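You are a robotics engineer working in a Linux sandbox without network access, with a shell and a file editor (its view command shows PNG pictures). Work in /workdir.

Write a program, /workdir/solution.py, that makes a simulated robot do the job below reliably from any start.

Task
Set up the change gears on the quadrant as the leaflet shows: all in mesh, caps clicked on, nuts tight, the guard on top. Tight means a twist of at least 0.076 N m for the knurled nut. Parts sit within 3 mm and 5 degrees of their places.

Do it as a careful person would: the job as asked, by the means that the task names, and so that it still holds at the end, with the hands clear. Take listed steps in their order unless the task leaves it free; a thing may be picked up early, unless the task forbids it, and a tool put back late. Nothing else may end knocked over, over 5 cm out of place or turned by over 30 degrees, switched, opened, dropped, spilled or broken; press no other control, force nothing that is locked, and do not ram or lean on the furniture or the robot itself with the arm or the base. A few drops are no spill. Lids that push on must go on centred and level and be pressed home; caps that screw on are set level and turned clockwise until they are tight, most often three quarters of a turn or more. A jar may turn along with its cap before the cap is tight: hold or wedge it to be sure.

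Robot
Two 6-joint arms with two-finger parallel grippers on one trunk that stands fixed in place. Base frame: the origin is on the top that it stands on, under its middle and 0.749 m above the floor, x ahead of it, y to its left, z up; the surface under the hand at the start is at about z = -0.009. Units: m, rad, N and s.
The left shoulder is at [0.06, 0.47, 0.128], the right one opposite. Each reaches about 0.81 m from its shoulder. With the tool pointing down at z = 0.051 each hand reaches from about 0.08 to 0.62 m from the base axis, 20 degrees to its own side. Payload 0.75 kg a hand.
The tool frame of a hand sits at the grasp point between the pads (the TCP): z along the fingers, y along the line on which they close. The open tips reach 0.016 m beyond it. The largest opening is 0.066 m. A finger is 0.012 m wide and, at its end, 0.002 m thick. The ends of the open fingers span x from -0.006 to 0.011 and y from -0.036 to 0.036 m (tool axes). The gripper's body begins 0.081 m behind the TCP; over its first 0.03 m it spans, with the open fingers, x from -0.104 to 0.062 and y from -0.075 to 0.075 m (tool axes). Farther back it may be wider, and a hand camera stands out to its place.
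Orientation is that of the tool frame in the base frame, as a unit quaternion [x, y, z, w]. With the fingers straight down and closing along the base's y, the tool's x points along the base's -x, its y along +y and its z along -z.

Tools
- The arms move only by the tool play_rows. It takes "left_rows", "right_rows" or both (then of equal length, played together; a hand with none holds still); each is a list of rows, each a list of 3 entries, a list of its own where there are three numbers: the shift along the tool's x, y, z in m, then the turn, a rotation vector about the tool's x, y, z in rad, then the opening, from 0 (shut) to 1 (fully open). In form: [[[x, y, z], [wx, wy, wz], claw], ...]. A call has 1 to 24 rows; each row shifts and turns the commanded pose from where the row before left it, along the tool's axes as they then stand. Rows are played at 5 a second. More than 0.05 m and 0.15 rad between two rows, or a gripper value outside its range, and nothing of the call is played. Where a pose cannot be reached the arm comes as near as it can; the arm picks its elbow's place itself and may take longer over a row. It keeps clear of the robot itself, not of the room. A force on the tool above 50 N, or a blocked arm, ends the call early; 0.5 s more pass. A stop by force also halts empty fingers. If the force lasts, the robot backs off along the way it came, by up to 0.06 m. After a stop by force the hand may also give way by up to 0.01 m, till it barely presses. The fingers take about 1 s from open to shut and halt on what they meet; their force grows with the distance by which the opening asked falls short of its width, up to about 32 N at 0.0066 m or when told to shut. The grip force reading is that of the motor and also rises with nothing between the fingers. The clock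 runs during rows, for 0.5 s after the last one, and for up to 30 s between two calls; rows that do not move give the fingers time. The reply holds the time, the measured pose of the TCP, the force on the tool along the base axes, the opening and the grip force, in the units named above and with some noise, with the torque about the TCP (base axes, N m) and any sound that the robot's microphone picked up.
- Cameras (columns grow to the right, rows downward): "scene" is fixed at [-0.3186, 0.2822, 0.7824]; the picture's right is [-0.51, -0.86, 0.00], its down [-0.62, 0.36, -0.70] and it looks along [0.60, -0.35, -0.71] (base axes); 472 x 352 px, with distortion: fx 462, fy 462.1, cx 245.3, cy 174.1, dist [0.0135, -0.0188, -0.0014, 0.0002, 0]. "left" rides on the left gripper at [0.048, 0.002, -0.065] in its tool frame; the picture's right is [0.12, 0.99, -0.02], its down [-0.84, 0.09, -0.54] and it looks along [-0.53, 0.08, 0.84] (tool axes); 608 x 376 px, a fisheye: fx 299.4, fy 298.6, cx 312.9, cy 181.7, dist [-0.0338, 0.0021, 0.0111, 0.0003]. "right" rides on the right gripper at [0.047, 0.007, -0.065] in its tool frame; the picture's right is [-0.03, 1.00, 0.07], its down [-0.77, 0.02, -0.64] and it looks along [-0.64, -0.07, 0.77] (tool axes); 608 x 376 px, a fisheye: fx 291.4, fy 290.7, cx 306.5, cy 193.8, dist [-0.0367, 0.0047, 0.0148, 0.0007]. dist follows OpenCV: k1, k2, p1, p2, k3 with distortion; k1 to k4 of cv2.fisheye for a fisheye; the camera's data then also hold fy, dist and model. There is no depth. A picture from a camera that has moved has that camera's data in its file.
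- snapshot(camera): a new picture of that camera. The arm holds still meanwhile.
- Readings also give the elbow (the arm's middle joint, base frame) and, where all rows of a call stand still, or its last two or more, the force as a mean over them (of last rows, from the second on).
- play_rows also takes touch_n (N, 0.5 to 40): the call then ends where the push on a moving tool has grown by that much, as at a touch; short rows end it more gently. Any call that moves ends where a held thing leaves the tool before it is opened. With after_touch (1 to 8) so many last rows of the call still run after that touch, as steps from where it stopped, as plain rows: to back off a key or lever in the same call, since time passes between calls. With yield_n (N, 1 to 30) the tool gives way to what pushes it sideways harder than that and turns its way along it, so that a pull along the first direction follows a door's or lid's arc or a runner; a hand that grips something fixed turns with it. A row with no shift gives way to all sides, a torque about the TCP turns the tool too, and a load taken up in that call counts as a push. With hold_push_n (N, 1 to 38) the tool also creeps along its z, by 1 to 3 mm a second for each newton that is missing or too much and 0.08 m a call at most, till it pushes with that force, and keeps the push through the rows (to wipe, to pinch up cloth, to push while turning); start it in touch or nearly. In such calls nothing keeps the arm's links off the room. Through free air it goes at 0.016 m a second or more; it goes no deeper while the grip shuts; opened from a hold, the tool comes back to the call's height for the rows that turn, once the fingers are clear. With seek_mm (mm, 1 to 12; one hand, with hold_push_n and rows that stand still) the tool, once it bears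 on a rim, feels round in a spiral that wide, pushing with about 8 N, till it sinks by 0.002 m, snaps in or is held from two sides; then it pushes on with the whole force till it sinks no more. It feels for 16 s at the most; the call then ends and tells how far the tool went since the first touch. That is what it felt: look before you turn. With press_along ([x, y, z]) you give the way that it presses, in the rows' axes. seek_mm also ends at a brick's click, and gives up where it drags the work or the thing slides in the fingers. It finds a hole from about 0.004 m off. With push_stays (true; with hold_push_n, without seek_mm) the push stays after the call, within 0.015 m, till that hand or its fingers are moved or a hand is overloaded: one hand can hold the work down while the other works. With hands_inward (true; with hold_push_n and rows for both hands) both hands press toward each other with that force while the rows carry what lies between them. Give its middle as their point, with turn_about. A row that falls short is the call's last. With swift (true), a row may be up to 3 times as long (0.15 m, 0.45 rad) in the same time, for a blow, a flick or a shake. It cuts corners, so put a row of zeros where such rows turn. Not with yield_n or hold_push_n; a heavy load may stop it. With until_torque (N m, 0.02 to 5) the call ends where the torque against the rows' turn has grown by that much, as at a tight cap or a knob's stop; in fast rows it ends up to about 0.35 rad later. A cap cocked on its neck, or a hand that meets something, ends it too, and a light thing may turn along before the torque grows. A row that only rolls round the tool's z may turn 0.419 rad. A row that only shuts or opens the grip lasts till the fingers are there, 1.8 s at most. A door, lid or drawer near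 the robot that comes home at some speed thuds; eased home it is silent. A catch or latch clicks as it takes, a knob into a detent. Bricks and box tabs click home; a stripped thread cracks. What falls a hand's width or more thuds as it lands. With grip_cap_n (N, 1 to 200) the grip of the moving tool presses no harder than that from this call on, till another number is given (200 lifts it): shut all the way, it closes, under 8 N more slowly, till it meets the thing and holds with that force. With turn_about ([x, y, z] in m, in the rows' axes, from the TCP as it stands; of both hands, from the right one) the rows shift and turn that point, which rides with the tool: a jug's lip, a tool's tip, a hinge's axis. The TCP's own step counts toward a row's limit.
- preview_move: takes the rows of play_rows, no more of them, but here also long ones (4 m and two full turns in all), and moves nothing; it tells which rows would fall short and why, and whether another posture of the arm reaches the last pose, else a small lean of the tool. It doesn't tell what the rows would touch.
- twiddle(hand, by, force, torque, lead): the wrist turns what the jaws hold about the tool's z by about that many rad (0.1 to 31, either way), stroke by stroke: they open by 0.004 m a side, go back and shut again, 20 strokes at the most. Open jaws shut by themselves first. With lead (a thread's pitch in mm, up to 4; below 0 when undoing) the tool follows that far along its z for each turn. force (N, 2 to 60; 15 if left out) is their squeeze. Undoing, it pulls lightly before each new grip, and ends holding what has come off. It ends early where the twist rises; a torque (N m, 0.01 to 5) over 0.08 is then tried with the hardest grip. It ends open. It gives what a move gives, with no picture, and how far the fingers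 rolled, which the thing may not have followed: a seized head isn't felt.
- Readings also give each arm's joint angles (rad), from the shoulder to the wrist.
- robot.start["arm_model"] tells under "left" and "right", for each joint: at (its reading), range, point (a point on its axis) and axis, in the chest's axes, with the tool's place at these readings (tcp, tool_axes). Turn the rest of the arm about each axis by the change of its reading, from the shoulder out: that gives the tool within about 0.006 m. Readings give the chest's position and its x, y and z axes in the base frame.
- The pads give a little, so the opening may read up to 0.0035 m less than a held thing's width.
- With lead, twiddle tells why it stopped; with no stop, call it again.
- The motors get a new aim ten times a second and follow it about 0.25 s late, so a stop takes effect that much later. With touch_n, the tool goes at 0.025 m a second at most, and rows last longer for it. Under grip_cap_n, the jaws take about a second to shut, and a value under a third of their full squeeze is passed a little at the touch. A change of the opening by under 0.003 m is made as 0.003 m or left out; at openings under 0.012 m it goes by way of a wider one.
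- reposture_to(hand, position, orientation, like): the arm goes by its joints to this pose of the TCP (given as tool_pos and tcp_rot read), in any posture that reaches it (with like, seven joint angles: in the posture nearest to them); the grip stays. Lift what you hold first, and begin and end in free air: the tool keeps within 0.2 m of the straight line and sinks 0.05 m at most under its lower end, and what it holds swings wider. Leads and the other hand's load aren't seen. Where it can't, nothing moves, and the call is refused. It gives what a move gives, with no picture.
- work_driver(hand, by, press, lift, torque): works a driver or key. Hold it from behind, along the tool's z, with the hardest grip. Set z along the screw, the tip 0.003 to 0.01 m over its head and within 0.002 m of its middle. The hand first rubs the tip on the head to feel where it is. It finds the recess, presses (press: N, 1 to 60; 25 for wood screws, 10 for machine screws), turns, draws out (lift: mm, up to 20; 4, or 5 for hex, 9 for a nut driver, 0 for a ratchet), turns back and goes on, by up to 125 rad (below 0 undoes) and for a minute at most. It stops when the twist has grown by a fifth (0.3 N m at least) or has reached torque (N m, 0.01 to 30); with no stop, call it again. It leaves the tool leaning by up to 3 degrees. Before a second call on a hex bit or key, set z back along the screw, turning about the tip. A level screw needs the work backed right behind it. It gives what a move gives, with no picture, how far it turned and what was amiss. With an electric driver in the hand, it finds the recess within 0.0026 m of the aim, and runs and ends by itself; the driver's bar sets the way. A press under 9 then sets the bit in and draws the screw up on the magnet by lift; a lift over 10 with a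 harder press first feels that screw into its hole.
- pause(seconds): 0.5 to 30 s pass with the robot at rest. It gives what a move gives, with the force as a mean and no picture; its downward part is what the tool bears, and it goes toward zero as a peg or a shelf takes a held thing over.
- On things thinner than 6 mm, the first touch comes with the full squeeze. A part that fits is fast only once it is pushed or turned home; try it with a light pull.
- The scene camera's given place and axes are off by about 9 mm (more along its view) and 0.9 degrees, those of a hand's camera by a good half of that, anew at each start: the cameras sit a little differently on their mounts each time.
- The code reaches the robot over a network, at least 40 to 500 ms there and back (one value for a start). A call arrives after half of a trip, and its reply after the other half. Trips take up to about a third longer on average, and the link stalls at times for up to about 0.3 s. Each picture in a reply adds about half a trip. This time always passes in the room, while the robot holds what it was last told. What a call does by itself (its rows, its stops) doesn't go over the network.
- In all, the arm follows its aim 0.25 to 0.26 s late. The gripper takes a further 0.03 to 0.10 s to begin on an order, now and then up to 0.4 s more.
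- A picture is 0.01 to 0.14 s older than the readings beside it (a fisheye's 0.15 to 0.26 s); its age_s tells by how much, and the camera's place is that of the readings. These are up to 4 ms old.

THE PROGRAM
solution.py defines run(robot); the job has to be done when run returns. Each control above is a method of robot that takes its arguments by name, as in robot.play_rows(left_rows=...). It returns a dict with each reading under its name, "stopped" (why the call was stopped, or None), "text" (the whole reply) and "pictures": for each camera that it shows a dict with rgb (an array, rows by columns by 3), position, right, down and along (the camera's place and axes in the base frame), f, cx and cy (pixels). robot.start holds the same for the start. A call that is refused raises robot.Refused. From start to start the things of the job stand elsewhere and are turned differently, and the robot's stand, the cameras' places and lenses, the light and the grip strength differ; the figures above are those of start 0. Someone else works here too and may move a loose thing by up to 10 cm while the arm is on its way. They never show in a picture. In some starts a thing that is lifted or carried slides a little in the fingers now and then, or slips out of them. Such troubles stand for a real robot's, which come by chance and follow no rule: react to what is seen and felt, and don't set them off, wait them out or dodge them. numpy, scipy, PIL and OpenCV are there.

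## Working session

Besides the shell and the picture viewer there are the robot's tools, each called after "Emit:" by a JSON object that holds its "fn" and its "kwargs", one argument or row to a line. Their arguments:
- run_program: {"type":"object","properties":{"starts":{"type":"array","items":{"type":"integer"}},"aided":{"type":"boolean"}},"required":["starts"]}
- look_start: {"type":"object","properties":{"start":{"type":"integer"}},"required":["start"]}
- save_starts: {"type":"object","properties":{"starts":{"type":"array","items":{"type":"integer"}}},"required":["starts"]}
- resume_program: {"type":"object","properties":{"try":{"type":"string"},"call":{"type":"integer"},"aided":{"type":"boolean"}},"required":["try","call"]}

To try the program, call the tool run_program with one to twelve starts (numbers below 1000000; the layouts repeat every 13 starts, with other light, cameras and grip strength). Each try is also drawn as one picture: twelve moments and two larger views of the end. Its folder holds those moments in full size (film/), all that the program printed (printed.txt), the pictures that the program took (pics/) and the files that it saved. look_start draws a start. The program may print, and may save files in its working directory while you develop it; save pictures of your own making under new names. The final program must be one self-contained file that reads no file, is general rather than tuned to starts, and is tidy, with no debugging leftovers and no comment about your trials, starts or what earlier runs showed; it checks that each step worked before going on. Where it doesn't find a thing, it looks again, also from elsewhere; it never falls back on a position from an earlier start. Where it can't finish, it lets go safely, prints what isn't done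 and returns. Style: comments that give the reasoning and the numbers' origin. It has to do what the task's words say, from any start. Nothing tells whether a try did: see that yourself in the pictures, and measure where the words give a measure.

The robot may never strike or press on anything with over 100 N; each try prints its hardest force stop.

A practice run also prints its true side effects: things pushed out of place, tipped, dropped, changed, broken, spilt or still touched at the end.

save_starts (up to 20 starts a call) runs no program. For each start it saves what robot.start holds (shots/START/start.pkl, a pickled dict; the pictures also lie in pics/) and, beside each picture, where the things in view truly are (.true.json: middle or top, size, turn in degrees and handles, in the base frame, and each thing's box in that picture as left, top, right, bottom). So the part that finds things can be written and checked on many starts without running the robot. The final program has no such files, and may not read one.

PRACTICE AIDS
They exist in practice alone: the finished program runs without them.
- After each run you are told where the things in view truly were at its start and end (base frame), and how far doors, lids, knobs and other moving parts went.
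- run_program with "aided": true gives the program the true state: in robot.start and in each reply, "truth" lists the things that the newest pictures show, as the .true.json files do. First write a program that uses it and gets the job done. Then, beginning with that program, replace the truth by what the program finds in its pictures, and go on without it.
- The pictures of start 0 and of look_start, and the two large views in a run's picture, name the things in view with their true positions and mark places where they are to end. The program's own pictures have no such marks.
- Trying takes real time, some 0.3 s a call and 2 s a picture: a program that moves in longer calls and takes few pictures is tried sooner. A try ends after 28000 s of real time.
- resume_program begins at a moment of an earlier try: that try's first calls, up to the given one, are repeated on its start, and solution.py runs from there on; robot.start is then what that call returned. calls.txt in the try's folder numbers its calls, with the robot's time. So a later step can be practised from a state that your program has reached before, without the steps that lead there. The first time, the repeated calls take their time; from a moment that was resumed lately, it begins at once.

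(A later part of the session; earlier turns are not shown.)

```bash
cd /workdir && cat src/85_plans.py src/90_handling.py
```

```text
# ------------------------------------------------------------------------------------------------
# Choosing a hand and a grip
# ------------------------------------------------------------------------------------------------

FINGER_ROOM = 4 * MM                        # between a part and each open finger
LEANS = np.array([0, 12, -12, 24, -24]) * DEG
RELAY_COST = 4                              # costs count in units of a hand that leans 12 degrees

# hand is the hand's pose in the part's frame, and seat the pose in which the part is to be left.
Plan = collections.namedtuple("Plan", "cost arm hand seat")


def opening_for(part):
    return min(FULL_GAP, part.shape.width * part.size + 2 * FINGER_ROOM)


def hands_round(part, lean):
    """Poses of a hand that holds a part, all round it. On a wheel each pad faces a gap, so that
    it bears on two teeth; a nut is held on the wrist's axis, about which it will be turned."""
    kind = part.shape
    count = kind.teeth or 36
    # A leaning fingertip's corner dips by half the tip's width.
    hand = (shift(z=kind.waist * part.size + 4 * MM * abs(lean)) @ DOWN @ turn(y=lean)
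            @ shift(x=0 if kind is NUT else -PAD_X, z=kind.bite - TIP_Z))
    return [turn(z=(k + 0.5) * 2 * np.pi / count - np.pi / 2) @ hand for k in range(count)]


def stance_cost(arm, pose, balls, columns):
    """How awkward a pose is for a hand, by its room and by how stretched or rolled the arm is."""
    if not arm.reaches(pose):
        return np.inf
    q = arm.joints(pose)
    room = np.maximum(*gaps_between(pose, balls, columns)).min(initial=1) / MM
    return (0.2 * max(0, 8 - room) + 2 * max(0, 2.5 - room) + 3 * max(0, 1 - q[2])
            + 0.2 * q[5] ** 2)


def plans_for(arms, columns, part, seat, ways, leans=LEANS):
    """All ways to take a part to a seat in one go, the best first. The part may end there turned
    by any multiple of a whole turn divided by ways; with 0, by any angle."""
    plans = []
    for arm, lean in itertools.product(arms, leans):
        hands, balls = hands_round(part, lean), hand_balls(arm, opening_for(part))
        take, put = (np.array([stance_cost(arm, pose @ hand, balls, columns) for hand in hands])
                     for pose in (part.pose, seat))
        count = len(hands)
        for i, hand in enumerate(hands):
            j = min(range(i, i + count, count // (ways or count)), key=lambda j: put[j % count])
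            cost = take[i] + put[j % count] + (lean / LEANS[1]) ** 2
            if part.shape is SLEEVE:
                # The key must lie between the pads, and it is best seen on the camera's side.
                cost += np.inf if abs(hand[0, 1]) > 0.6 else (hand[0, 0] < 0) + abs(hand[0, 1])
            if part.shape is GUARD:
                # Pads that close along the sheet keep its ends level, and the camera sees both.
                cost += abs(hand[0, 1])
            if cost < np.inf:
                plans.append(Plan(cost, arm, hand, seat @ turn(z=(j - i) * 2 * np.pi / count)))
    return sorted(plans, key=lambda plan: plan.cost)


# ------------------------------------------------------------------------------------------------
# Finding a part again, taking it, keeping track of it in the hand, and letting it go
# ------------------------------------------------------------------------------------------------

VIEW_HEIGHT = 40 * MM   # over the pose of a grip: the part then shows whole beyond the fingertips
CLEAR_TURN = 0.18       # a key that faces the camera stands out by 0.25 or more, a glint by 0.1


class Handler(Workshop):
    """Handles loose parts."""

    def __init__(self, robot):
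        super().__init__(robot)
        self.lost_at = {}       # for each kind, where one was last seen before it went missing
        self.taken_from = None

    def others(self):
        return [self.quadrant, *self.loose, *self.fitted]

    def first_with_room(self, plans, part):
        """The first plan by which the hand gets to the part without meeting the robot's body."""
        for plan in itertools.islice(plans, 60):
            if plan.arm is not self.busy:
                self.park()
            pose = part.pose @ plan.hand
            if plan.arm.has_room([hub_pose(plan.arm.side), raised(pose, 2 * VIEW_HEIGHT), pose]):
                return plan
        raise Trouble(f"no hand can get at the {part.shape.name}")

    def hover(self, part, side=None):
        """Brings a hand over a part, with its camera to that side (a bearing) if one is given."""
        columns, plans = self.columns(part), []
        for arm, lean in itertools.product(self.arms, LEANS):
            balls = hand_balls(arm, FULL_GAP)
            for hand in hands_round(part, lean):
                pose = raised(part.pose @ hand, VIEW_HEIGHT)
                cost = stance_cost(arm, pose, balls, columns) + (lean / LEANS[1]) ** 2
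                cost += 0 if side is None else 4 * wrap(yaw_of(pose) - side) ** 2
                plans.append(Plan(cost + 0.7 * (arm is not self.busy), arm, inv(part.pose) @ pose, None))
        plans = sorted((plan for plan in plans if plan.cost < np.inf), key=lambda plan: plan.cost)
        plan = self.first_with_room(plans, part)
        plan.arm.opening = FULL_GAP
        self.travel(plan.arm, part.pose @ plan.hand)
        return plan.arm

    def forget(self, part):
        self.lost_at[part.shape] = part.pose[:2, 3]
        if part in self.loose:
            self.loose.remove(part)

    def examine(self, arm, part):
        """Looks closely at a loose part and corrects its pose."""
        shot, kind = self.look(arm), part.shape
        seek(part, [shot], shifts(2 * MM), tooth_turns(kind), self.others())
        clarity = fit(part, [shot], freedom(yaw=yaw_freedom(kind)), others=self.others())
        record(shot,'ex',part); say('examine',part.shape.name,clarity,shot.doubt*1000) #DEV
        if clarity < 0.33:
            self.forget(part)
            raise Trouble(f"the {kind.name} is not where it was")
        return shot

    def find_key(self, part, doubt=np.inf):
        """Looks at a part from more and more sides till it is clear how it is turned."""
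        first, shots = yaw_of(part.pose), []
        for side in first + np.array([0, 120, 240, 60, 180, 300]) * DEG:
            shots.append(self.look(self.hover(part, side)))
            margin = find_turn(part, shots, self.others(), doubt)
            record(shots[-1],'key',part); say('key',margin,wrap(yaw_of(part.pose)-first)/DEG) #DEV
            if margin > CLEAR_TURN:
                break

    def look_round(self, place):
        """Pictures of the surroundings of a place, from up to four sides."""
        shots, sides = [], []
        for arm in sorted(self.arms, key=lambda arm: norm(shoulder(arm.side)[:2] - place)):
            balls = hand_balls(arm, FULL_GAP)
            for back, yaw in itertools.product((0.08, 0.14, 0.02), np.arange(0, 360, 15) * DEG):
                pose = upright_hand(*place, 0.14, yaw) @ shift(x=back)
                if (all(abs(wrap(yaw - side)) > 80 * DEG for side in sides)
                        and stance_cost(arm, pose, balls, self.fixtures) < 3):
                    self.travel(arm, hub_pose(arm.side)) if arm is not self.busy else None
                    if arm.has_room([hub_pose(arm.side), pose]):
                        arm.opening = FULL_GAP
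                        self.travel(arm, pose)
                        shots.append(self.look(arm))
                        sides.append(yaw)
        return shots

    def take_stock(self, shots, area=MAP_AREA):
        """Brings the list of loose parts up to date with new pictures of an area."""
        stock = collections.Counter(STOCK) - collections.Counter(part.shape for part in self.fitted)
        found = find_parts(shots, stock, self.size, self.is_free, area)
        say('stock',[(p.shape.name,p.pose[:2,3],round(p.clarity,2)) for p in found]) #DEV
        for part in list(self.loose):
            near = facing(part, shots, 3)
            if any(overlap(part, other) for other in found):
                self.loose.remove(part)
            elif near and fit(copy.copy(part), near, freedom(MM), (1.5,), self.others()) < 0.25:
                self.forget(part)
        self.loose += found

    def parts_of(self, kind):
        """The loose parts of a kind. If none is known, one is looked for: first round the place
        where it went missing, then all over the bench."""
        def known():
            return [part for part in self.loose if part.shape is kind]

        if not known() and kind in self.lost_at:
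            place = self.lost_at[kind]
            self.take_stock(self.look_round(place), np.clip(place + [[-0.16], [0.16]], *MAP_AREA))
        if not known():
            self.park()
            self.take_stock(self.tour(self.look))
        if not known():
            raise Trouble(f"no {kind.name} is to be seen")
        return known()

    def free_spots(self, part):
        """Places in the open to set a part down: before each arm, and where both reach best."""
        columns = self.columns(part)
        grid = np.mgrid[0.1:0.42:0.01, -0.35:0.35:0.01].reshape(2, -1).T
        # Tall things need the room of the whole hand, low ones that of the fingers.
        needed = columns[:, 2] + np.where(columns[:, 3] > 0.1, 0.09, part.shape.radius + 0.022)
        grid = grid[(norm(grid[:, None] - columns[:, :2], axis=2) > needed).all(1)]
        costs = [np.max([norm(grid - shoulder(side)[:2], axis=1) for side in SIDE], 0)]
        costs += [norm(grid - [0.25, y], axis=1) for y in (0.1, -0.1, 0.25, -0.25)]
        return [shift(*grid[cost.argmin()]) for cost in costs]

    def plans(self, part, seat, ways):
        """Plans to take a part to its seat, or else to a place where it can be gripped anew."""
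        columns, leans = self.columns(part), LEANS[:1 if part.shape is NUT else None]
        direct = plans_for(self.arms, columns, part, seat, ways, leans)
        yield from (plan for plan in direct if plan.cost <= RELAY_COST + 1)
        rest = [plan for plan in direct if plan.cost > RELAY_COST + 1]
        for spot in [] if part.shape is GUARD else self.free_spots(part):
            onward = plans_for(self.arms, columns, Thing(part.shape, spot, part.size), seat, 0, leans)
            if onward and norm(spot[:2, 3] - part.pose[:2, 3]) > 0.02:
                rest += [plan._replace(cost=plan.cost + RELAY_COST + onward[0].cost)
                         for plan in plans_for(self.arms, columns, part, spot, 0)]
        yield from sorted(rest, key=lambda plan: plan.cost)

    def approach(self, part, seat, ways):
        """Brings a hand over a part, and plans again if it turns out to lie otherwise."""
        for tries in range(3):
            plan = self.first_with_room(self.plans(part, seat, ways), part)
            say('PLAN',part.shape.name,plan.arm.side,plan.cost,'lean',180-tilt_of(plan.hand)/DEG,part.pose[:2,3],plan.seat[:3,3]) #DEV
            plan.arm.opening, planned = FULL_GAP, yaw_of(part.pose)
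            self.travel(plan.arm, raised(part.pose @ plan.hand, VIEW_HEIGHT))
            shot, seen = self.examine(plan.arm, part), copy.copy(part)
            margin = find_turn(seen, [shot], self.others())
            say('turn',margin,wrap(yaw_of(seen.pose)-planned)/DEG) #DEV
            if margin > CLEAR_TURN:
                part.pose = seen.pose
            elif not tries:
                self.find_key(part)
                continue
            if abs(wrap(yaw_of(part.pose) - planned)) < 10 * DEG:
                return plan
        raise Trouble(f"it stays unclear how the {part.shape.name} is turned")

    def take(self, part, plan):
        arm, kind = plan.arm, part.shape
        clear = kind.height - kind.waist + kind.bite + 5 * MM
        arm.opening = opening_for(part)
        arm.fly(raised(part.pose @ plan.hand, clear + 5 * MM), GENTLE)
        self.examine(arm, part)
        arm.settle(raised(part.pose @ plan.hand, clear), 1.3 * MM, 3 * MM)
        arm.settle(part.pose @ plan.hand, 1.2 * MM, 1.2 * MM)
        self.examine(arm, part)
        grip = inv(arm.pose) @ part.pose
        arm.set_fingers(0.0)
        say('shut',kind.width*part.size*1000,arm.gap*1000) #DEV
        if not holds(arm, part):
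            self.forget(part)
            raise Trouble(f"the fingers shut to {arm.gap / MM:.0f} mm, which is no {kind.name}")
        # The pads have centred the part between them.
        arm.load, arm.grip, self.taken_from = part, shift(y=-grip[1, 3]) @ grip, part.pose
        self.loose.remove(part)
        arm.fly(raised(arm.pose, VIEW_HEIGHT), GENTLE)
        self.check_grip(arm)

    def check_grip(self, arm):
        """Looks how the part sits in the hand. It may have slid between the pads, or pivoted."""
        part, kind = arm.load, arm.load.shape
        if not holds(arm, part):
            raise Trouble(f"the {kind.name} has slipped")
        shot = self.look(arm)
        pads, before = arm.pose @ shift(PAD_X, 0, TIP_Z - kind.bite), part.pose
        spread = freedom(1 * MM, 0.5 * MM, 0.02, yaw_freedom(kind))
        fits = [(fit(part, [shot], spread, others=self.fitted), part.pose)]
        for pivot in np.arange(-15, 16, 5) * DEG:
            part.pose = pads @ turn(y=pivot) @ inv(pads) @ before
            seek(part, [shot], shifts(7 * MM, pads[:3, [0, 2]].T), tooth_turns(kind), self.fitted)
            # A slide has to explain the picture clearly better than none.
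            fits.append((0.88 * fit(part, [shot], spread, (2, 1.5), self.fitted), part.pose))
        clarity, part.pose = max(fits, key=lambda pair: pair[0])
        record(shot,'held',part); say('held',fits[0][0],clarity,step_between(arm.grip,inv(arm.pose)@part.pose)*1000) #DEV
        if clarity < 0.22:
            raise Trouble(f"it is unclear how the {kind.name} sits in the hand")
        arm.grip = inv(arm.pose) @ part.pose

    def let_go(self, arm):
        """Takes the push off the part, frees it and lifts the hand off it."""
        arm.move(arm.pose, SLOW)
        arm.set_fingers(opening_for(arm.load))
        arm.load = None
        arm.fly(raised(arm.pose, VIEW_HEIGHT), GENTLE)

    def put_down(self, arm, pose):
        part = arm.load
        self.travel(arm, raised(pose, 12 * MM) @ inv(arm.grip))
        with contextlib.suppress(Trouble):
            self.check_grip(arm)
        arm.move(raised(pose, -3 * MM) @ inv(arm.grip), SLOW)
        rested = arm.pose @ arm.grip
        self.let_go(arm)
        part.pose = shift(*rested[:2, 3], pose[2, 3]) @ turn(z=yaw_of(rested))
        self.loose.append(part)

    def fetch(self, kind, seat, ways):
        """Takes a part in a grip that suits its seat. Gives the plan for that."""
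        part = min(self.parts_of(kind), key=lambda part: norm(part.pose[:2, 3] - seat[:2, 3]))
        for _ in range(4):
            plan = self.approach(part, seat, ways)
            self.take(part, plan)
            if np.allclose(plan.seat[:3, 3], seat[:3, 3]):
                return plan
            self.put_down(plan.arm, plan.seat)
        raise Trouble(f"no grip suits the {kind.name}")

    def recover(self):
        """After a step that failed: lifts the hand clear, and puts back what it still holds."""
        arm = self.busy
        if not arm:
            return
        if arm.load and not holds(arm, arm.load):
            arm.load.pose = arm.pose @ arm.grip
            self.forget(arm.load)
            arm.load = None
        if not arm.load:
            arm.set_fingers(max(arm.opening, min(FULL_GAP, arm.gap + 2 * FINGER_ROOM * (arm.opening == 0))))
        arm.fly(raised(arm.pose, max(0.0, 0.1 - arm.pose[2, 3])), GENTLE)
        if arm.load:
            self.put_down(arm, self.taken_from)


def holds(arm, part):
    """Whether the fingers' gap is that part's width; the pads give by about a millimetre."""
    return abs(arm.gap + 1.1 * MM - part.shape.width * part.size) < 3 * MM
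```

```bash
cd /workdir && cat src/95_job.py dev/full.py dev/harness.py mk tr
```

```text
# ------------------------------------------------------------------------------------------------
# The job
# ------------------------------------------------------------------------------------------------

# The leaflet's steps: a part, its stud (counted from the spindle's), the height of its underside
# over the plate in mm, and the wheel that it meshes with.
Step = collections.namedtuple("Step", "kind stud level mate", defaults=[None])
LOWER, UPPER = FLANGE_HEIGHT, FLANGE_HEIGHT + WHEEL_HEIGHT
STEPS = [*(Step(SLEEVE, stud, 0) for stud in range(4)),
         Step(BLACK, 0, LOWER), Step(RED, 1, LOWER, BLACK),
         Step(GOLD, 2, LOWER), Step(GREEN, 3, LOWER, GOLD),
         Step(SILVER, 1, UPPER), Step(BLUE, 2, UPPER, SILVER),
         Step(COLLAR, 0, UPPER), Step(COLLAR, 3, UPPER),
         Step(CAP, 1, SLEEVE_HEIGHT), Step(CAP, 2, SLEEVE_HEIGHT),
         Step(NUT, 0, SLEEVE_HEIGHT), Step(NUT, 3, SLEEVE_HEIGHT),
         Step(GUARD, None, POST_TOP - PLATE_TOP)]

SEATED = 2 * MM         # heights are seen to about a millimetre; a part that hangs is 8 mm high
CAP_PROUD = 3 * MM      # a cap that is on but hasn't clicked
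NUT_PROUD = 6.5 * MM    # a nut that stands on the thread's start: six turns of 1 mm
STROKE = 5.2            # rad of the wrist's roll
TIGHT = 0.13            # N m: the 0.076 asked for, with room for the reading's noise


def describe(step):
    return step.kind.name + (" on the posts" if step.stud is None else f" on stud {step.stud + 1}")


def mesh_turn(kind, pose, mate):
    """The least turn of a wheel at this pose that brings its teeth into the gaps of its mate."""
    toward = bearing(mate.pose[:2, 3] - pose[:2, 3])
    return wrap(kind.teeth * (toward - yaw_of(pose))
                + mate.shape.teeth * (toward + np.pi - yaw_of(mate.pose)) - np.pi) / kind.teeth


class Fitter(Handler):
    """Builds the gear train."""

    def seat(self, step):
        stud = (0, 0) if step.stud is None else STUDS[step.stud]
        return self.quadrant.pose @ shift(*np.r_[stud, PLATE_TOP + step.level] * MM * self.size)

    def key_and_mesh(self, step):
        """Looks at the sleeve's key and the mate's teeth. Gives the seat turned to suit each."""
        sleeve = self.fitted[step.stud]
        self.find_key(sleeve, doubt=0.4)
        keyed = meshed = shift(*self.seat(step)[:3, 3]) @ turn(z=yaw_of(sleeve.pose))
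        for mate in (part for part in self.fitted if part.shape is step.mate):
            shot = self.look(self.busy)
            seek(mate, [shot], shifts(0), tooth_turns(step.mate), self.others())
            c=fit(mate, [shot], freedom(0.3 * MM, yaw=0.05), others=self.others())
            meshed = keyed @ turn(z=mesh_turn(step.kind, keyed, mate))
            record(shot,'mate',mate); say('mesh',c,mesh_turn(step.kind, keyed, mate)/DEG) #DEV
        return keyed, meshed

    def bring_over(self, arm, seat, entry):
        """Holds the part 3 mm over the height at which it meets what it goes onto."""
        self.travel(arm, raised(seat, entry + 16 * MM) @ inv(arm.grip))
        self.check_grip(arm)
        arm.settle(raised(seat, entry + 3 * MM) @ inv(arm.grip))

    def work_down(self, arm, seat, height, swing):
        """Lowers the part till it is within a height of its seat. The aim lies 4.5 mm deeper,
        which makes a push of some 8 N; where the part hangs, it is stirred more and more."""
        def hangs():
            say(' down',height*1000,step_between(seat,arm.pose@arm.grip)*1000) #DEV
            return (arm.pose @ arm.grip)[2, 3] > seat[2, 3] + height

        goal = raised(seat, height - 4.5 * MM)
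        arm.move(goal @ inv(arm.grip), SLOW)
        for strength in (0.3, 0.5, 0.75, 1.0):
            if not hangs():
                return
            self.check_grip(arm)
            arm.stir(raised(goal, -3 * MM * strength) @ inv(arm.grip), seat, 4 * MM * strength,
                     swing * strength)
        if hangs():
            raise Trouble(f"the {arm.load.shape.name} won't go down")

    def put_on(self, step):
        """Fetches a part and slides it home. Gives the pose in which it is left."""
        def over_seat(level):
            return (level - step.level) * MM * self.size

        kind = step.kind
        if kind.teeth or kind is COLLAR:
            keyed, meshed = self.key_and_mesh(step)
            arm = self.fetch(kind, keyed, 1).arm
            entry, swing = over_seat(SLEEVE_HEIGHT + 1), 16 * DEG
            # A lower wheel meets the key first and turns its sleeve into mesh; an upper one meets
            # its mate's teeth first and turns the mate till the key fits.
            stages = [(keyed, SEATED)]
            if step.mate and step.level == LOWER:
                stages = [(keyed, over_seat(19.5)), (meshed, over_seat(19.5)), (meshed, SEATED)]
            elif step.mate:
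                stages.insert(0, (meshed, over_seat(22.5)))
        else:
            _, arm, _, seat = self.fetch(kind, self.seat(step), 2 * (kind is GUARD))
            top = PIN_TOP if kind is GUARD else STUD_TOPS[step.stud]
            entry, swing = over_seat(top - PLATE_TOP), 2 * DEG
            stages = [(seat, SEATED + CAP_PROUD * (kind is CAP))]
            if kind is SLEEVE:
                stages.insert(0, (seat, entry - 4 * MM))
            if kind is NUT:
                return self.start_thread(arm, seat)
        for tries_left in (2, 1, 0):
            self.bring_over(arm, stages[0][0], entry)
            try:
                for seat, height in stages:
                    self.work_down(arm, seat, height, swing)
                self.check_grip(arm)
                if norm(arm.load.pose[:3, 3] - seat[:3, 3]) < height + 1.5 * MM:
                    break
                raise Trouble(f"the {kind.name} is seen off its seat")
            except Trouble:
                if not tries_left or not holds(arm, arm.load):
                    raise
                arm.move(raised(arm.pose, entry), SLOW)
        left = seat @ turn(z=yaw_of(arm.load.pose) - yaw_of(seat))
        self.let_go(arm)
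        return left

    def see_on_stud(self, arm, part):
        """Looks at a part that is held to be at its seat. Gives how far above that it is."""
        kind, seat, shot = part.shape, part.pose, self.look(arm)
        steps = shifts(16 * MM, np.eye(3)[2:]) + [0, 0, 14 * MM]
        spread = freedom(0.3 * MM, 3 * MM, 0.02 * (kind is GUARD), yaw_freedom(kind))
        fits = []
        for share, some in ((1.0, shifts(0)), (0.9, steps)):
            part.pose = seat
            seek(part, [shot], some, tooth_turns(kind), self.others())
            fits.append((share * fit(part, [shot], spread, others=self.others()), part.pose))
        clarity, seen = max(fits, key=lambda pair: pair[0])
        part.pose = seen; record(shot,'stud',part); say('stud',fits[0][0],clarity,step_between(seat,seen)*1000) #DEV
        part.pose = seat @ turn(z=yaw_of(seen) - yaw_of(seat))
        return clarity, seen[2, 3] - seat[2, 3]

    def mount(self, step):
        """Gets a part onto its stud, with new tries where that fails."""
        proud = {CAP: CAP_PROUD, NUT: NUT_PROUD}.get(step.kind, 0)
        for _ in range(6):
            try:
                part, least = Thing(step.kind, self.put_on(step), self.size), 0.3
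            except Trouble as trouble:
                print(f"{describe(step)}: {trouble}")
                say('TROUBLE',trouble); checkpoint(self,'trouble') #DEV
                self.recover()
                # A part that slipped out over its stud may have fallen into place.
                part, least = Thing(step.kind, self.seat(step), self.size), 0.45
                if norm(self.lost_at.get(step.kind, np.inf) - part.pose[:2, 3]) > 0.02:
                    continue
                self.hover(part)
            clarity, height = self.see_on_stud(self.busy, part)
            if clarity < least:
                self.forget(part)
            elif height < proud + 3.5 * MM:
                return part
            else:
                part.pose = raised(part.pose, height)
                self.loose.append(part)
        raise Trouble("six tries failed")

    def has_clicked(self):
        return any(sound in arm.heard for arm in self.arms for sound in ("snap", "click"))

    def click_home(self, cap):
        """Presses on the cap with the shut fingertips: a grip would slide at the force it needs."""
        for _ in range(3):
            if self.has_clicked():
                return
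            arm = self.hover(cap)
            arm.set_fingers(0.0)
            self.look(arm)
            touch = arm.pose
            touch[:3, 3] += cap.point([0, 0, CAP.height]) - apply(touch, [PAD_X, 0, TIP_Z])
            arm.settle(raised(touch, CAP_PROUD + 4 * MM), 1 * MM, 2 * MM)
            with contextlib.suppress(Trouble):
                # The arm gives about 1.6 N for each millimetre; a cap takes up to 32 N.
                for depth in np.arange(2, 30, 3) * MM:
                    arm.move(raised(touch, -depth), SLOW)
                    say('press',depth*1000,-arm.miss(touch)[:3]*1000,arm.reply[arm.side + "_wrist_force"]) #DEV
                    if self.has_clicked() or arm.reply[arm.side + "_wrist_force"][2] > 42:
                        break
            arm.move(raised(touch, 8 * MM), SLOW)
            arm.opening = FULL_GAP
            arm.fly(raised(touch, VIEW_HEIGHT), GENTLE)
            self.see_on_stud(arm, cap) #DEV
        if not self.has_clicked():
            raise Trouble("no click was heard")

    def turn_nut(self, arm, seat, hand, angle, rows):
        """Turns the gripped nut clockwise under a light push. True if it ran up tight."""
        poses = [swung(raised(hand, -2.5 * MM), seat, -a) for a in np.linspace(0, angle, rows)]
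        try:
            arm.follow(poses + poses[-1:], swift=True, until_torque=TIGHT)
        except Trouble:
            if "torque" not in str(arm.reply["stopped"]):
                raise
            return True
        finally: say('stroke',arm.q[5],apply(inv(arm.pose),seat[:3,3])*1000,arm.gap*1000) #DEV
        return False

    def wound_back(self, arm, seat, hand):
        """The pose swung about the seat so that the wrist has a whole stroke before it."""
        return swung(hand, seat, SIDE[arm.side] * arm.joints(hand)[5] + STROKE / 2)

    def start_thread(self, arm, seat):
        """Sets a nut on its stud and gives it the first stroke."""
        seat = self.wound_back(arm, seat, seat @ inv(arm.grip)) @ arm.grip
        self.bring_over(arm, seat, NUT_PROUD + 2 * MM)
        self.work_down(arm, seat, NUT_PROUD + 1.5 * MM, 0.0)
        self.turn_nut(arm, seat, raised(seat, NUT_PROUD - MM) @ inv(arm.grip), STROKE, 23)
        self.let_go(arm)
        return seat

    def tighten(self, nut):
        """Runs a nut down stroke by stroke. Where it stops, a short slow turn proves the twist,
        with the nut in the middle of the pads: pads that slip long walk off it and loosen it."""
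        arm, seat, stopped = self.busy, nut.pose, False
        hand = self.wound_back(arm, seat, seat @ hands_round(nut, 0.0)[0])
        for _ in range(18):
            arm.roll_to(arm.joints(hand)[5])
            clarity, height = self.see_on_stud(arm, nut)
            if clarity < 0.3:
                raise Trouble("the nut is no longer on its stud")
            proving = stopped and height < SEATED
            grip = raised(hand, height) @ shift(x=-3 * MM * proving)
            arm.settle(grip, 1 * MM, 2 * MM)
            arm.set_fingers(0.0)
            stopped = self.turn_nut(arm, seat, grip, *((0.3, 10) if proving else (STROKE, 23)))
            arm.set_fingers(opening_for(nut))
            if proving and stopped:
                arm.fly(raised(arm.pose, VIEW_HEIGHT), GENTLE)
                return
        raise Trouble("the nut doesn't come tight")

    def carry_out(self, step):
        for arm in self.arms:
            arm.heard = ""
        part = self.mount(step)
        if step.kind is CAP:
            self.click_home(part)
        if step.kind is NUT:
            self.tighten(part)
        self.fitted.append(part)
def main(robot,w):
    global W
    if not w: W=w=Fitter(robot); w.survey(); dump(w,'survey.pkl'); w.shots=None; checkpoint(w); say([(p.shape.name[:4],round(float(p.clarity),2)) for p in w.loose],w.size)
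    elif open(glob.glob('/workdir/runs/%s*/trace.txt'%RESUME[0])[0]).read().count('%d CHECKPOINT trouble'%RESUME[1]): W=w; w.recover()
    W=w
    for step in STEPS[len(w.fitted):][:globals().get('LIMIT',99)]:
        say('STEP',describe(step)); w.carry_out(step); checkpoint(w)
    w.park(); print('DONE')


# ======================= development harness (not part of the final program) =======================
import pickle, time, os, sys, glob, traceback
np.set_printoptions(suppress=True,linewidth=200,precision=2)
class Proxy:
    def __init__(s,robot,n0=0): s.r=robot; s.n=n0; s.start=robot.start; s.Refused=robot.Refused; s.log=[]; s.t=robot.start['time_s']; s.truth=robot.start.get('truth')
    def __getattr__(s,name):
        f=getattr(s.r,name)
        def call(**kw):
            s.n+=1
            r=f(**kw); s.t=r.get('time_s',s.t); s.truth=r.get('truth')
            extra=[l for l in r['text'].split('\n') if not l.startswith(('left_','right_','chest','time','left joints','right joints','stops so far','every row','picture'))]
            if extra and name!='snapshot': say(' !',name,' / '.join(extra)[:90 if name=='preview_move' else 400])
            s.log.append((s.n,name,kw,{k:v for k,v in r.items() if k not in('pictures','text')}))
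            return r
        return call
def say(*a):
    with open('trace.txt','a') as f: print(PX.n,*[round(x,2) if isinstance(x,(float,np.floating)) else x for x in a],file=f)
def _names(): return {id(v):k for k,v in globals().items() if isinstance(v,Shape) or (isinstance(v,type) and v.__module__==Shape.__module__)}
def dump(obj,f,light=False):
    N=_names()
    class P(pickle.Pickler):
        def persistent_id(s,o): return 'PX' if o is PX else N.get(id(o))
        def reducer_override(s,o):
            if isinstance(o,Picture): return object.__new__,(type(o),),{k:v for k,v in o.__dict__.items() if k not in (('edges','rgb','clear') if light else ('edges',))}
            return NotImplemented
    with open(f,'wb') as h: P(h).dump(obj)
def load(f):
    class U(pickle.Unpickler):
        def persistent_load(s,k): return globals().get(k)
    return U(open(f,'rb')).load()
def checkpoint(w,tag=''): dump(w,'ck%d.pkl'%PX.n); say('CHECKPOINT',tag,'t=%.0f'%PX.t)
REC=[]
def record(shot,tag,*things):
    REC.append((PX.n,shot.n,tag,shot,[Thing(t.shape,t.pose.copy(),t.size) for t in things]))
_shoot=Arm.shoot
def _sh(self):
    x=_shoot(self); x.n=PX.n; x.truth=PX.truth; return x
Arm.shoot=_sh
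def run(robot):
    global PX
    PX=Proxy(robot,RESUME[1] if RESUME else 0); t=time.time()
    try:
        w=load(glob.glob('/workdir/runs/%s*/ck%d.pkl'%RESUME)[0]) if RESUME else None
        main(PX,w)
    except Exception:
        say(traceback.format_exc()[-700:]); print(traceback.format_exc()[-200:])
        if globals().get("W"): checkpoint(W,"crash")
    finally:
        pickle.dump(PX.log,open('log.pkl','wb')); dump(REC,'rec.pkl',True); print('calls',PX.n,'real %.0f cpu %.0f'%(time.time()-t,time.process_time()))
#!/bin/bash
# usage: mk experiment.py [run call]
cd /workdir; (cat src/[0-9]*.py dev/harness.py; if [ -n "$2" ]; then echo "RESUME=('$2',$3)"; else echo RESUME=None; fi; cat $1) > solution.py; python -m py_compile solution.py
#!/bin/bash
cat /workdir/runs/$(printf %03d $1)_start${2:-*}/trace.txt | sed 's/  */ /g; s/\[ /[/g; s/ \]/]/g'
```

```bash
cd /workdir && cat src/40_bench.py src/50_calibration.py
```

```text
# ------------------------------------------------------------------------------------------------
# The bench's wood grain as a map. The arms' readings are off by up to a centimetre and some
# degrees, the fits are good for a few tenths of a millimetre; so every picture is placed by the
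# grain, in the "bench frame": about the base frame, but with z = 0 on the bench.
# ------------------------------------------------------------------------------------------------

CELL = 0.8 * MM                         # what one pixel covers at the survey's height
MAP_AREA = np.array([(-0.2, -0.8), (0.72, 0.8)])
PATCH = 12                              # half the side of a patch that is matched, in cells


def to_cells(places):
    return np.round(places / CELL).astype(int)


def cells_to_points(cells, z=0.0):
    return np.concatenate([cells * CELL, np.full(cells.shape[:-1] + (1,), z)], -1)


def ground_grid(picture, z=0.0, area=MAP_AREA):
    """The cells of an area that a picture sees at a slant of up to 56 degrees: the first one's
    index, their pixels at this height, and a weight that falls with the distance."""
    height = picture.eye[2] - z
    low, high = to_cells(np.clip(picture.eye[:2] + [[-1.5 * height], [1.5 * height]], *area))
    # Every third cell is projected; the lens bends too little between them to matter.
    count = (high - low) // 3
    points = cells_to_points(low + 1 + 3 * np.indices(count).transpose(1, 2, 0), z)
    pixels = cv2.resize(np.float32(picture.project(points)), None, fx=3, fy=3)
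    distance = cv2.resize(np.float32(norm(points - picture.eye, axis=2)), None, fx=3, fy=3)
    weight = (distance < 1.78 * height) * np.float32(0.2 ** 3 * height) / distance ** 4
    return low, pixels, weight


def hue_of(picture):
    """Two colour ratios for each pixel that don't depend on the exposure."""
    return -np.diff(np.log(blur(picture.rgb, 1.2) + 10), axis=2)


class Grain:
    """A view of the wood's grain from straight above; low is the index of its first cell."""

    def __init__(self, low, image, weight):
        self.low, self.image, self.weight = low, image, weight

    @classmethod
    def of(cls, picture, wood_hue):
        low, pixels, weight = ground_grid(picture)
        grey = cv2.cvtColor(picture.rgb, cv2.COLOR_RGB2GRAY)
        # Wood is what has the bench's hue, from washed out by glare to deepened by shade.
        hue, strength = hue_of(picture), norm(wood_hue)
        depth = hue @ np.float32(wood_hue / strength ** 2)
        off_hue = abs(hue @ np.float32(wood_hue[::-1] * [1, -1] / strength))
        wood = (depth > 0.45) & (depth < 1.7) & (off_hue < 0.14) & (blur(grey, 1.5) > 50)
        wood = cv2.morphologyEx(np.uint8(wood), cv2.MORPH_CLOSE, np.ones((5, 5))) * picture.clear
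        wood = cv2.erode(wood, np.ones((9, 9)), borderValue=0)
        weight *= sample(wood, pixels, cv2.INTER_NEAREST)
        valid = np.float32(weight > 0)
        pixels_per_cell = picture.focal[0] * CELL / picture.eye[2]
        light = np.log(sample(blur(grey, 0.35 * pixels_per_cell), pixels, cv2.INTER_CUBIC) + 30)
        shading = blur(light * valid, 5) / (blur(valid, 5) + 1e-3)
        # The grain is within 5 percent of the shading; stronger edges belong to things.
        return cls(low, np.tanh((blur(light, 0.9) - shading) / 0.06) * valid, weight)

    @classmethod
    def merged(cls, grains):
        low, high = to_cells(MAP_AREA)
        whole = cls(low, *np.zeros((2, *(high - low)), np.float32))
        for grain in grains:
            region = whole.region(grain.low, grain.image.shape)
            whole.image[region] += grain.image * grain.weight
            whole.weight[region] += grain.weight
        whole.image /= whole.weight + 1e-6
        return whole

    def region(self, low, size):
        return tuple(slice(a, a + n) for a, n in zip(low - self.low, size))

    def around(self, cell, half):
        """The square of the image about a cell, if this view covers that cell."""
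        index = cell - self.low
        if min(*index, *(self.image.shape - index - 1)) >= half and self.weight[tuple(index)]:
            return self.image[self.region(cell - half, [2 * half + 1] * 2)]
        return None

    def marks(self, count):
        """The cells of its clearest knots and specks."""
        inside = cv2.erode(np.uint8(self.weight > 0), np.ones((15, 15)))
        found = cv2.goodFeaturesToTrack(self.image, count, 0.002, 9, mask=inside, blockSize=7)
        return [] if found is None else found[:, 0, ::-1].astype(int) + self.low

    def match(self, marks, other, reach):
        """Where its marks lie in the other view, up to reach cells away. Gives the points in this
        view and in that, and for each pair a matrix that keeps of a miss only what the patch can
        tell: along a streak of the grain it tells little."""
        pairs = []
        for cell in marks:
            patch, field = self.around(cell, PATCH), other.around(cell, PATCH + reach)
            if patch is None or field is None:
                continue
            likeness = cv2.matchTemplate(field + DITHER[:len(field), :len(field)], patch,
                                         cv2.TM_CCOEFF_NORMED)
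            _, best, _, (j, i) = cv2.minMaxLoc(likeness)
            if best < 0.65 or not (0 < i < 2 * reach and 0 < j < 2 * reach):
                continue
            _, di, dj, ii, jj, ij = PEAK_FIT @ likeness[i - 1:i + 2, j - 1:j + 2].ravel()
            sharpness, axes = np.linalg.eigh(-np.array([[2 * ii, ij], [ij, 2 * jj]]))
            likeness[max(0, i - 4):i + 5, max(0, j - 4):j + 5] = 0
            if sharpness[0] < 0.004 or likeness.max() > best - 0.07:
                continue
            peak = np.array([i, j]) - reach + axes @ (axes.T @ [di, dj] / sharpness)
            pairs.append((cell, cell + peak, (axes * np.sqrt(sharpness / (1.05 - best))).T))
        here, there, trust = (np.array([pair[k] for pair in pairs]) for k in range(3))
        return (cells_to_points(here.reshape(-1, 2)), cells_to_points(there.reshape(-1, 2)),
                trust.reshape(-1, 2, 2))


# Faint noise, so that blank parts of a view are like nothing; and the least-squares fit of a
# paraboloid to 3 x 3 values.
DITHER = np.float32(np.random.default_rng(0).normal(0, 0.003, (160, 160)))
PEAK_FIT = np.linalg.pinv([[1, i, j, i * i, j * j, i * j] for i in (-1, 0, 1) for j in (-1, 0, 1)])


def bench_motion(picture, pixels):
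    """Where pixels' rays meet the bench (n, 2), and how that moves with a step of the camera."""
    points = picture.on_bench(pixels)
    levers = points - picture.eye
    motion = motion_of(levers)
    return points[:, :2], motion[:, :2] - (levers[:, :2] / levers[:, 2:])[..., None] * motion[:, 2:]


# ------------------------------------------------------------------------------------------------
# Where a hand truly is
# ------------------------------------------------------------------------------------------------

# How large an arm's lasting errors may be: the pose of its foot, the joints' zeros, the sag of
# shoulder and elbow for each metre of lever, and the pose of the hand on the wrist.
ERROR_SPREAD = np.r_[[0.004, 0.004, 0.012], [0.01] * 3, [0.03] * 6, [0.04] * 2, [0.003] * 3,
                     [0.01] * 3]
# The play changes from move to move: one figure for each joint, then a step of the hand for
# whatever the joints don't explain.
PLAY_SPREAD = np.r_[0.003, 0.003, 0.004, 0.006, 0.006, 0.012, [0.0005] * 3, [0.002] * 3]


class Calibration:
    """Turns an arm's joint readings into the true pose of its hand in the bench frame."""

    def __init__(self, side, start):
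        self.side = side
        self.errors = np.zeros(len(ERROR_SPREAD))
        given = Picture(start["pictures"][side]).pose
        self.mount = inv(forward(side, read_joints(side, start))) @ given
        self.wood_hue = None

    def ends(self, errors):
        """The poses that come before and after the nominal arm."""
        foot = shift(*shoulder(self.side))
        return nudged(foot, errors[:6]) @ inv(foot), nudged(np.eye(4), errors[14:])

    @staticmethod
    def bend(q, errors):
        """By how much the joints truly differ from their readings."""
        outer = FOREARM * np.sin(q[1] + q[2])
        whole = outer + UPPER_ARM * np.sin(q[1] + CRANK)
        return errors[6:12] + [0, errors[12] * whole, errors[13] * outer, 0, 0, 0]

    def hand(self, q, play, errors=None):
        errors = self.errors if errors is None else errors
        foot, wrist = self.ends(errors)
        pose = foot @ forward(self.side, q + self.bend(q, errors) + play[:6]) @ wrist
        return nudged(pose, play[6:])

    def joints(self, hand, play):
        """The readings at which the hand has this pose."""
        foot, wrist = self.ends(self.errors)
        q = inverse(self.side, inv(foot) @ nudged(hand, -play[6:]) @ inv(wrist)) - play[:6]
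        return q - self.bend(q - self.bend(q, self.errors), self.errors)

    def find_mount(self, pictures, gap):
        """The camera's pose on the hand is given only to some millimetres. Fits it to the dark
        fingers, which stand out alone in the mean of many pictures."""
        view = copy.copy(pictures[0])
        light = np.log(blur(np.mean([p.rgb.mean(2) for p in pictures], 0), 0.6) + 40)
        hand, given = Thing(Shape([], [fingers(gap).edges]), np.eye(4)), self.mount
        stiffness = np.diag(np.repeat([0.005, 0.005], 3) ** -2.0)
        for reach in (40, 30, 30, 20, 12, 8, 5, 3, 2, 2):
            view.pose = self.mount
            points, normals = hand.outline(view)
            offsets = np.arange(-reach - 1, reach + 1.1, 0.25)
            pixels = view.project(points)
            rise = np.diff(sample(light, pixels[:, None] + normals[:, None] * offsets[:, None],
                                  cv2.INTER_CUBIC))
            edges = pixels + normals * (offsets[smooth_rows(rise).argmax(1)] + 0.125)[:, None]
            for _ in range(4):
                misses = ((view.project(points) - edges) * normals).sum(1, keepdims=True)
                rows = -normals[:, None] @ view.flow(points) @ motion_of(points - view.eye)
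                matrix, vector = robust_sums(misses, rows, reach / 5)
                vector += stiffness @ step_between(given, view.pose)
                view.pose = nudged(view.pose, -np.linalg.solve(matrix + stiffness, vector))
            self.mount = view.pose


class Shot(Picture):
    """A picture with the arm's readings, from which its pose is worked out."""

    def __init__(self, data, calibration, q, gap, play):
        super().__init__(data)
        self.calibration, self.q = calibration, q
        self.hand = Thing(fingers(gap), None)
        self.set_play(play)

    def set_play(self, play):
        self.play = play
        self.hand.pose = self.calibration.hand(self.q, play)
        self.pose = self.hand.pose @ self.calibration.mount

    def play_rows(self):
        known = self.calibration
        return jacobian(lambda play: known.hand(self.q, play) @ known.mount, self.play)

    def error_rows(self):
        known = self.calibration
        return jacobian(lambda e: known.hand(self.q, self.play, e) @ known.mount, known.errors)

    def grain(self):
        return Grain.of(self, self.calibration.wood_hue)

    def locate(self, bench, fixed=None, others=()):
        """Corrects the play by the bench's grain and the edges of a fixed thing. Gives how unsure
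        the place of the fingertips stays."""
        if self.clear is None:
            self.clear = self.mask_without([self.hand])
        chain, expected = self.play_rows(), self.play
        stiffness = np.diag(PLAY_SPREAD ** -2)
        for reach, tolerances in [(14, [4, 2, 1, 0.5]), (3, [0.5, 0.3]), (2, [0.25, 0.25])]:
            if reach > 2:
                grain = self.grain()
                here, there, trust = grain.match(grain.marks(200), bench, reach)
                pixels = self.project(here)
            edges = fixed and reach < 4 and Edges(self, fixed, [self.hand, *others], reach)
            for tolerance in tolerances:
                points, rows = bench_motion(self, pixels)
                misses = (trust @ (points - there[:, :2])[..., None])[..., 0]
                matrix, vector = robust_sums(misses, trust @ rows, tolerance * MM)
                if edges:
                    more = edges.sums(-motion_of(edges.points() - self.eye), 2 * tolerance)
                    matrix, vector = matrix + more[0], vector + more[1]
                doubt = inv(chain.T @ matrix @ chain + stiffness)
                self.set_play(self.play - doubt @ (chain.T @ vector
                                                   + stiffness @ (self.play - expected)))
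        tips = motion_of(self.hand.point([[0, 0, TIP_Z]]) - self.eye)[0] @ chain
        return np.sqrt(np.trace(tips @ doubt @ tips.T))


def tie_points(shots, reach, partners):
    """Marks of the grain that pairs of shots share: the shots' numbers, the pixels, the trust."""
    grains = [shot.grain() for shot in shots]
    marks = [grain.marks(120) for grain in grains]
    ties = []
    for i, grain in enumerate(grains):
        overlap = [0 if other is grain else sum(other.around(m, 0) is not None for m in marks[i][::3])
                   for other in grains]
        for j in np.argsort(overlap)[::-1][:partners]:
            here, there, trust = grain.match(marks[i], grains[j], reach)
            if j != i and len(here) >= 4:
                ties.append((i, j, shots[i].project(here), shots[j].project(there), trust))
    return ties


def adjust(shots, ties, tolerances):
    """Bundle adjustment: finds the arms' errors and each shot's play with which the shots agree
    about the tie points. Gives the median of what disagreement is left."""
    arms = list(dict.fromkeys(shot.calibration for shot in shots))
    first_play = len(arms) * len(ERROR_SPREAD)
    spread = np.r_[np.tile(ERROR_SPREAD, len(arms)), np.tile(PLAY_SPREAD, len(shots))]
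    error_rows = [np.kron([arm is shot.calibration for arm in arms], shot.error_rows())
                  for shot in shots]
    chain = np.hstack([np.vstack(error_rows), block_diag(*[shot.play_rows() for shot in shots])])
    for tolerance in tolerances:
        matrix, vector, left = np.zeros((6 * len(shots),) * 2), np.zeros(6 * len(shots)), []
        for i, j, pixels_i, pixels_j, trust in ties:
            points_i, rows_i = bench_motion(shots[i], pixels_i)
            points_j, rows_j = bench_motion(shots[j], pixels_j)
            misses, rows = points_i - points_j, np.dstack([rows_i, -rows_j])
            # Misses count as angles; else the best fit would shrink the whole scene.
            rows[..., [2, 8]] -= misses[..., None] / (shots[i].eye[2] + shots[j].eye[2])
            sums = robust_sums((trust @ misses[..., None])[..., 0], trust @ rows, tolerance)
            index = np.r_[6 * i:6 * i + 6, 6 * j:6 * j + 6]
            matrix[np.ix_(index, index)] += sums[0]
            vector[index] += sums[1]
            left += list(norm(misses, axis=1))
        state = np.concatenate([arm.errors for arm in arms] + [shot.play for shot in shots])
        state -= np.linalg.solve(chain.T @ matrix @ chain + np.diag(spread ** -2),
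                                 chain.T @ vector + state / spread ** 2)
        for arm, errors in zip(arms, state[:first_play].reshape(len(arms), -1)):
            arm.errors = errors
        for shot, play in zip(shots, state[first_play:].reshape(len(shots), -1)):
            shot.set_play(play)
    return np.median(left)


def map_bench(shots, gap):
    """Calibrates the arms from their survey shots, places these and gives the map of the grain."""
    for arm in {shot.calibration for shot in shots}:
        own = [shot for shot in shots if shot.calibration is arm]
        arm.find_mount(own, gap)
        for shot in own:
            shot.set_play(shot.play)
        clear = own[0].mask_without([own[0].hand])
        arm.wood_hue = np.median([hue_of(shot)[clear > 0][::50] for shot in own], (0, 1))
        for shot in own:
            shot.clear = clear
    for reach, partners, tolerances in [(45, 8, [10, 10, 5, 5, 2, 2, 1, 1]),
                                        (14, 8, [3, 2, 1, 1, 0.5, 0.5]),
                                        (4, 14, [0.6, 0.4, 0.3, 0.3])]:
        left = adjust(shots, tie_points(shots, reach, partners), np.array(tolerances) * MM)
    if left > 0.8 * MM:
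        raise Trouble(f"the survey's pictures disagree about the bench by {left / MM:.1f} mm")
    return Grain.merged(shot.grain() for shot in shots)
```

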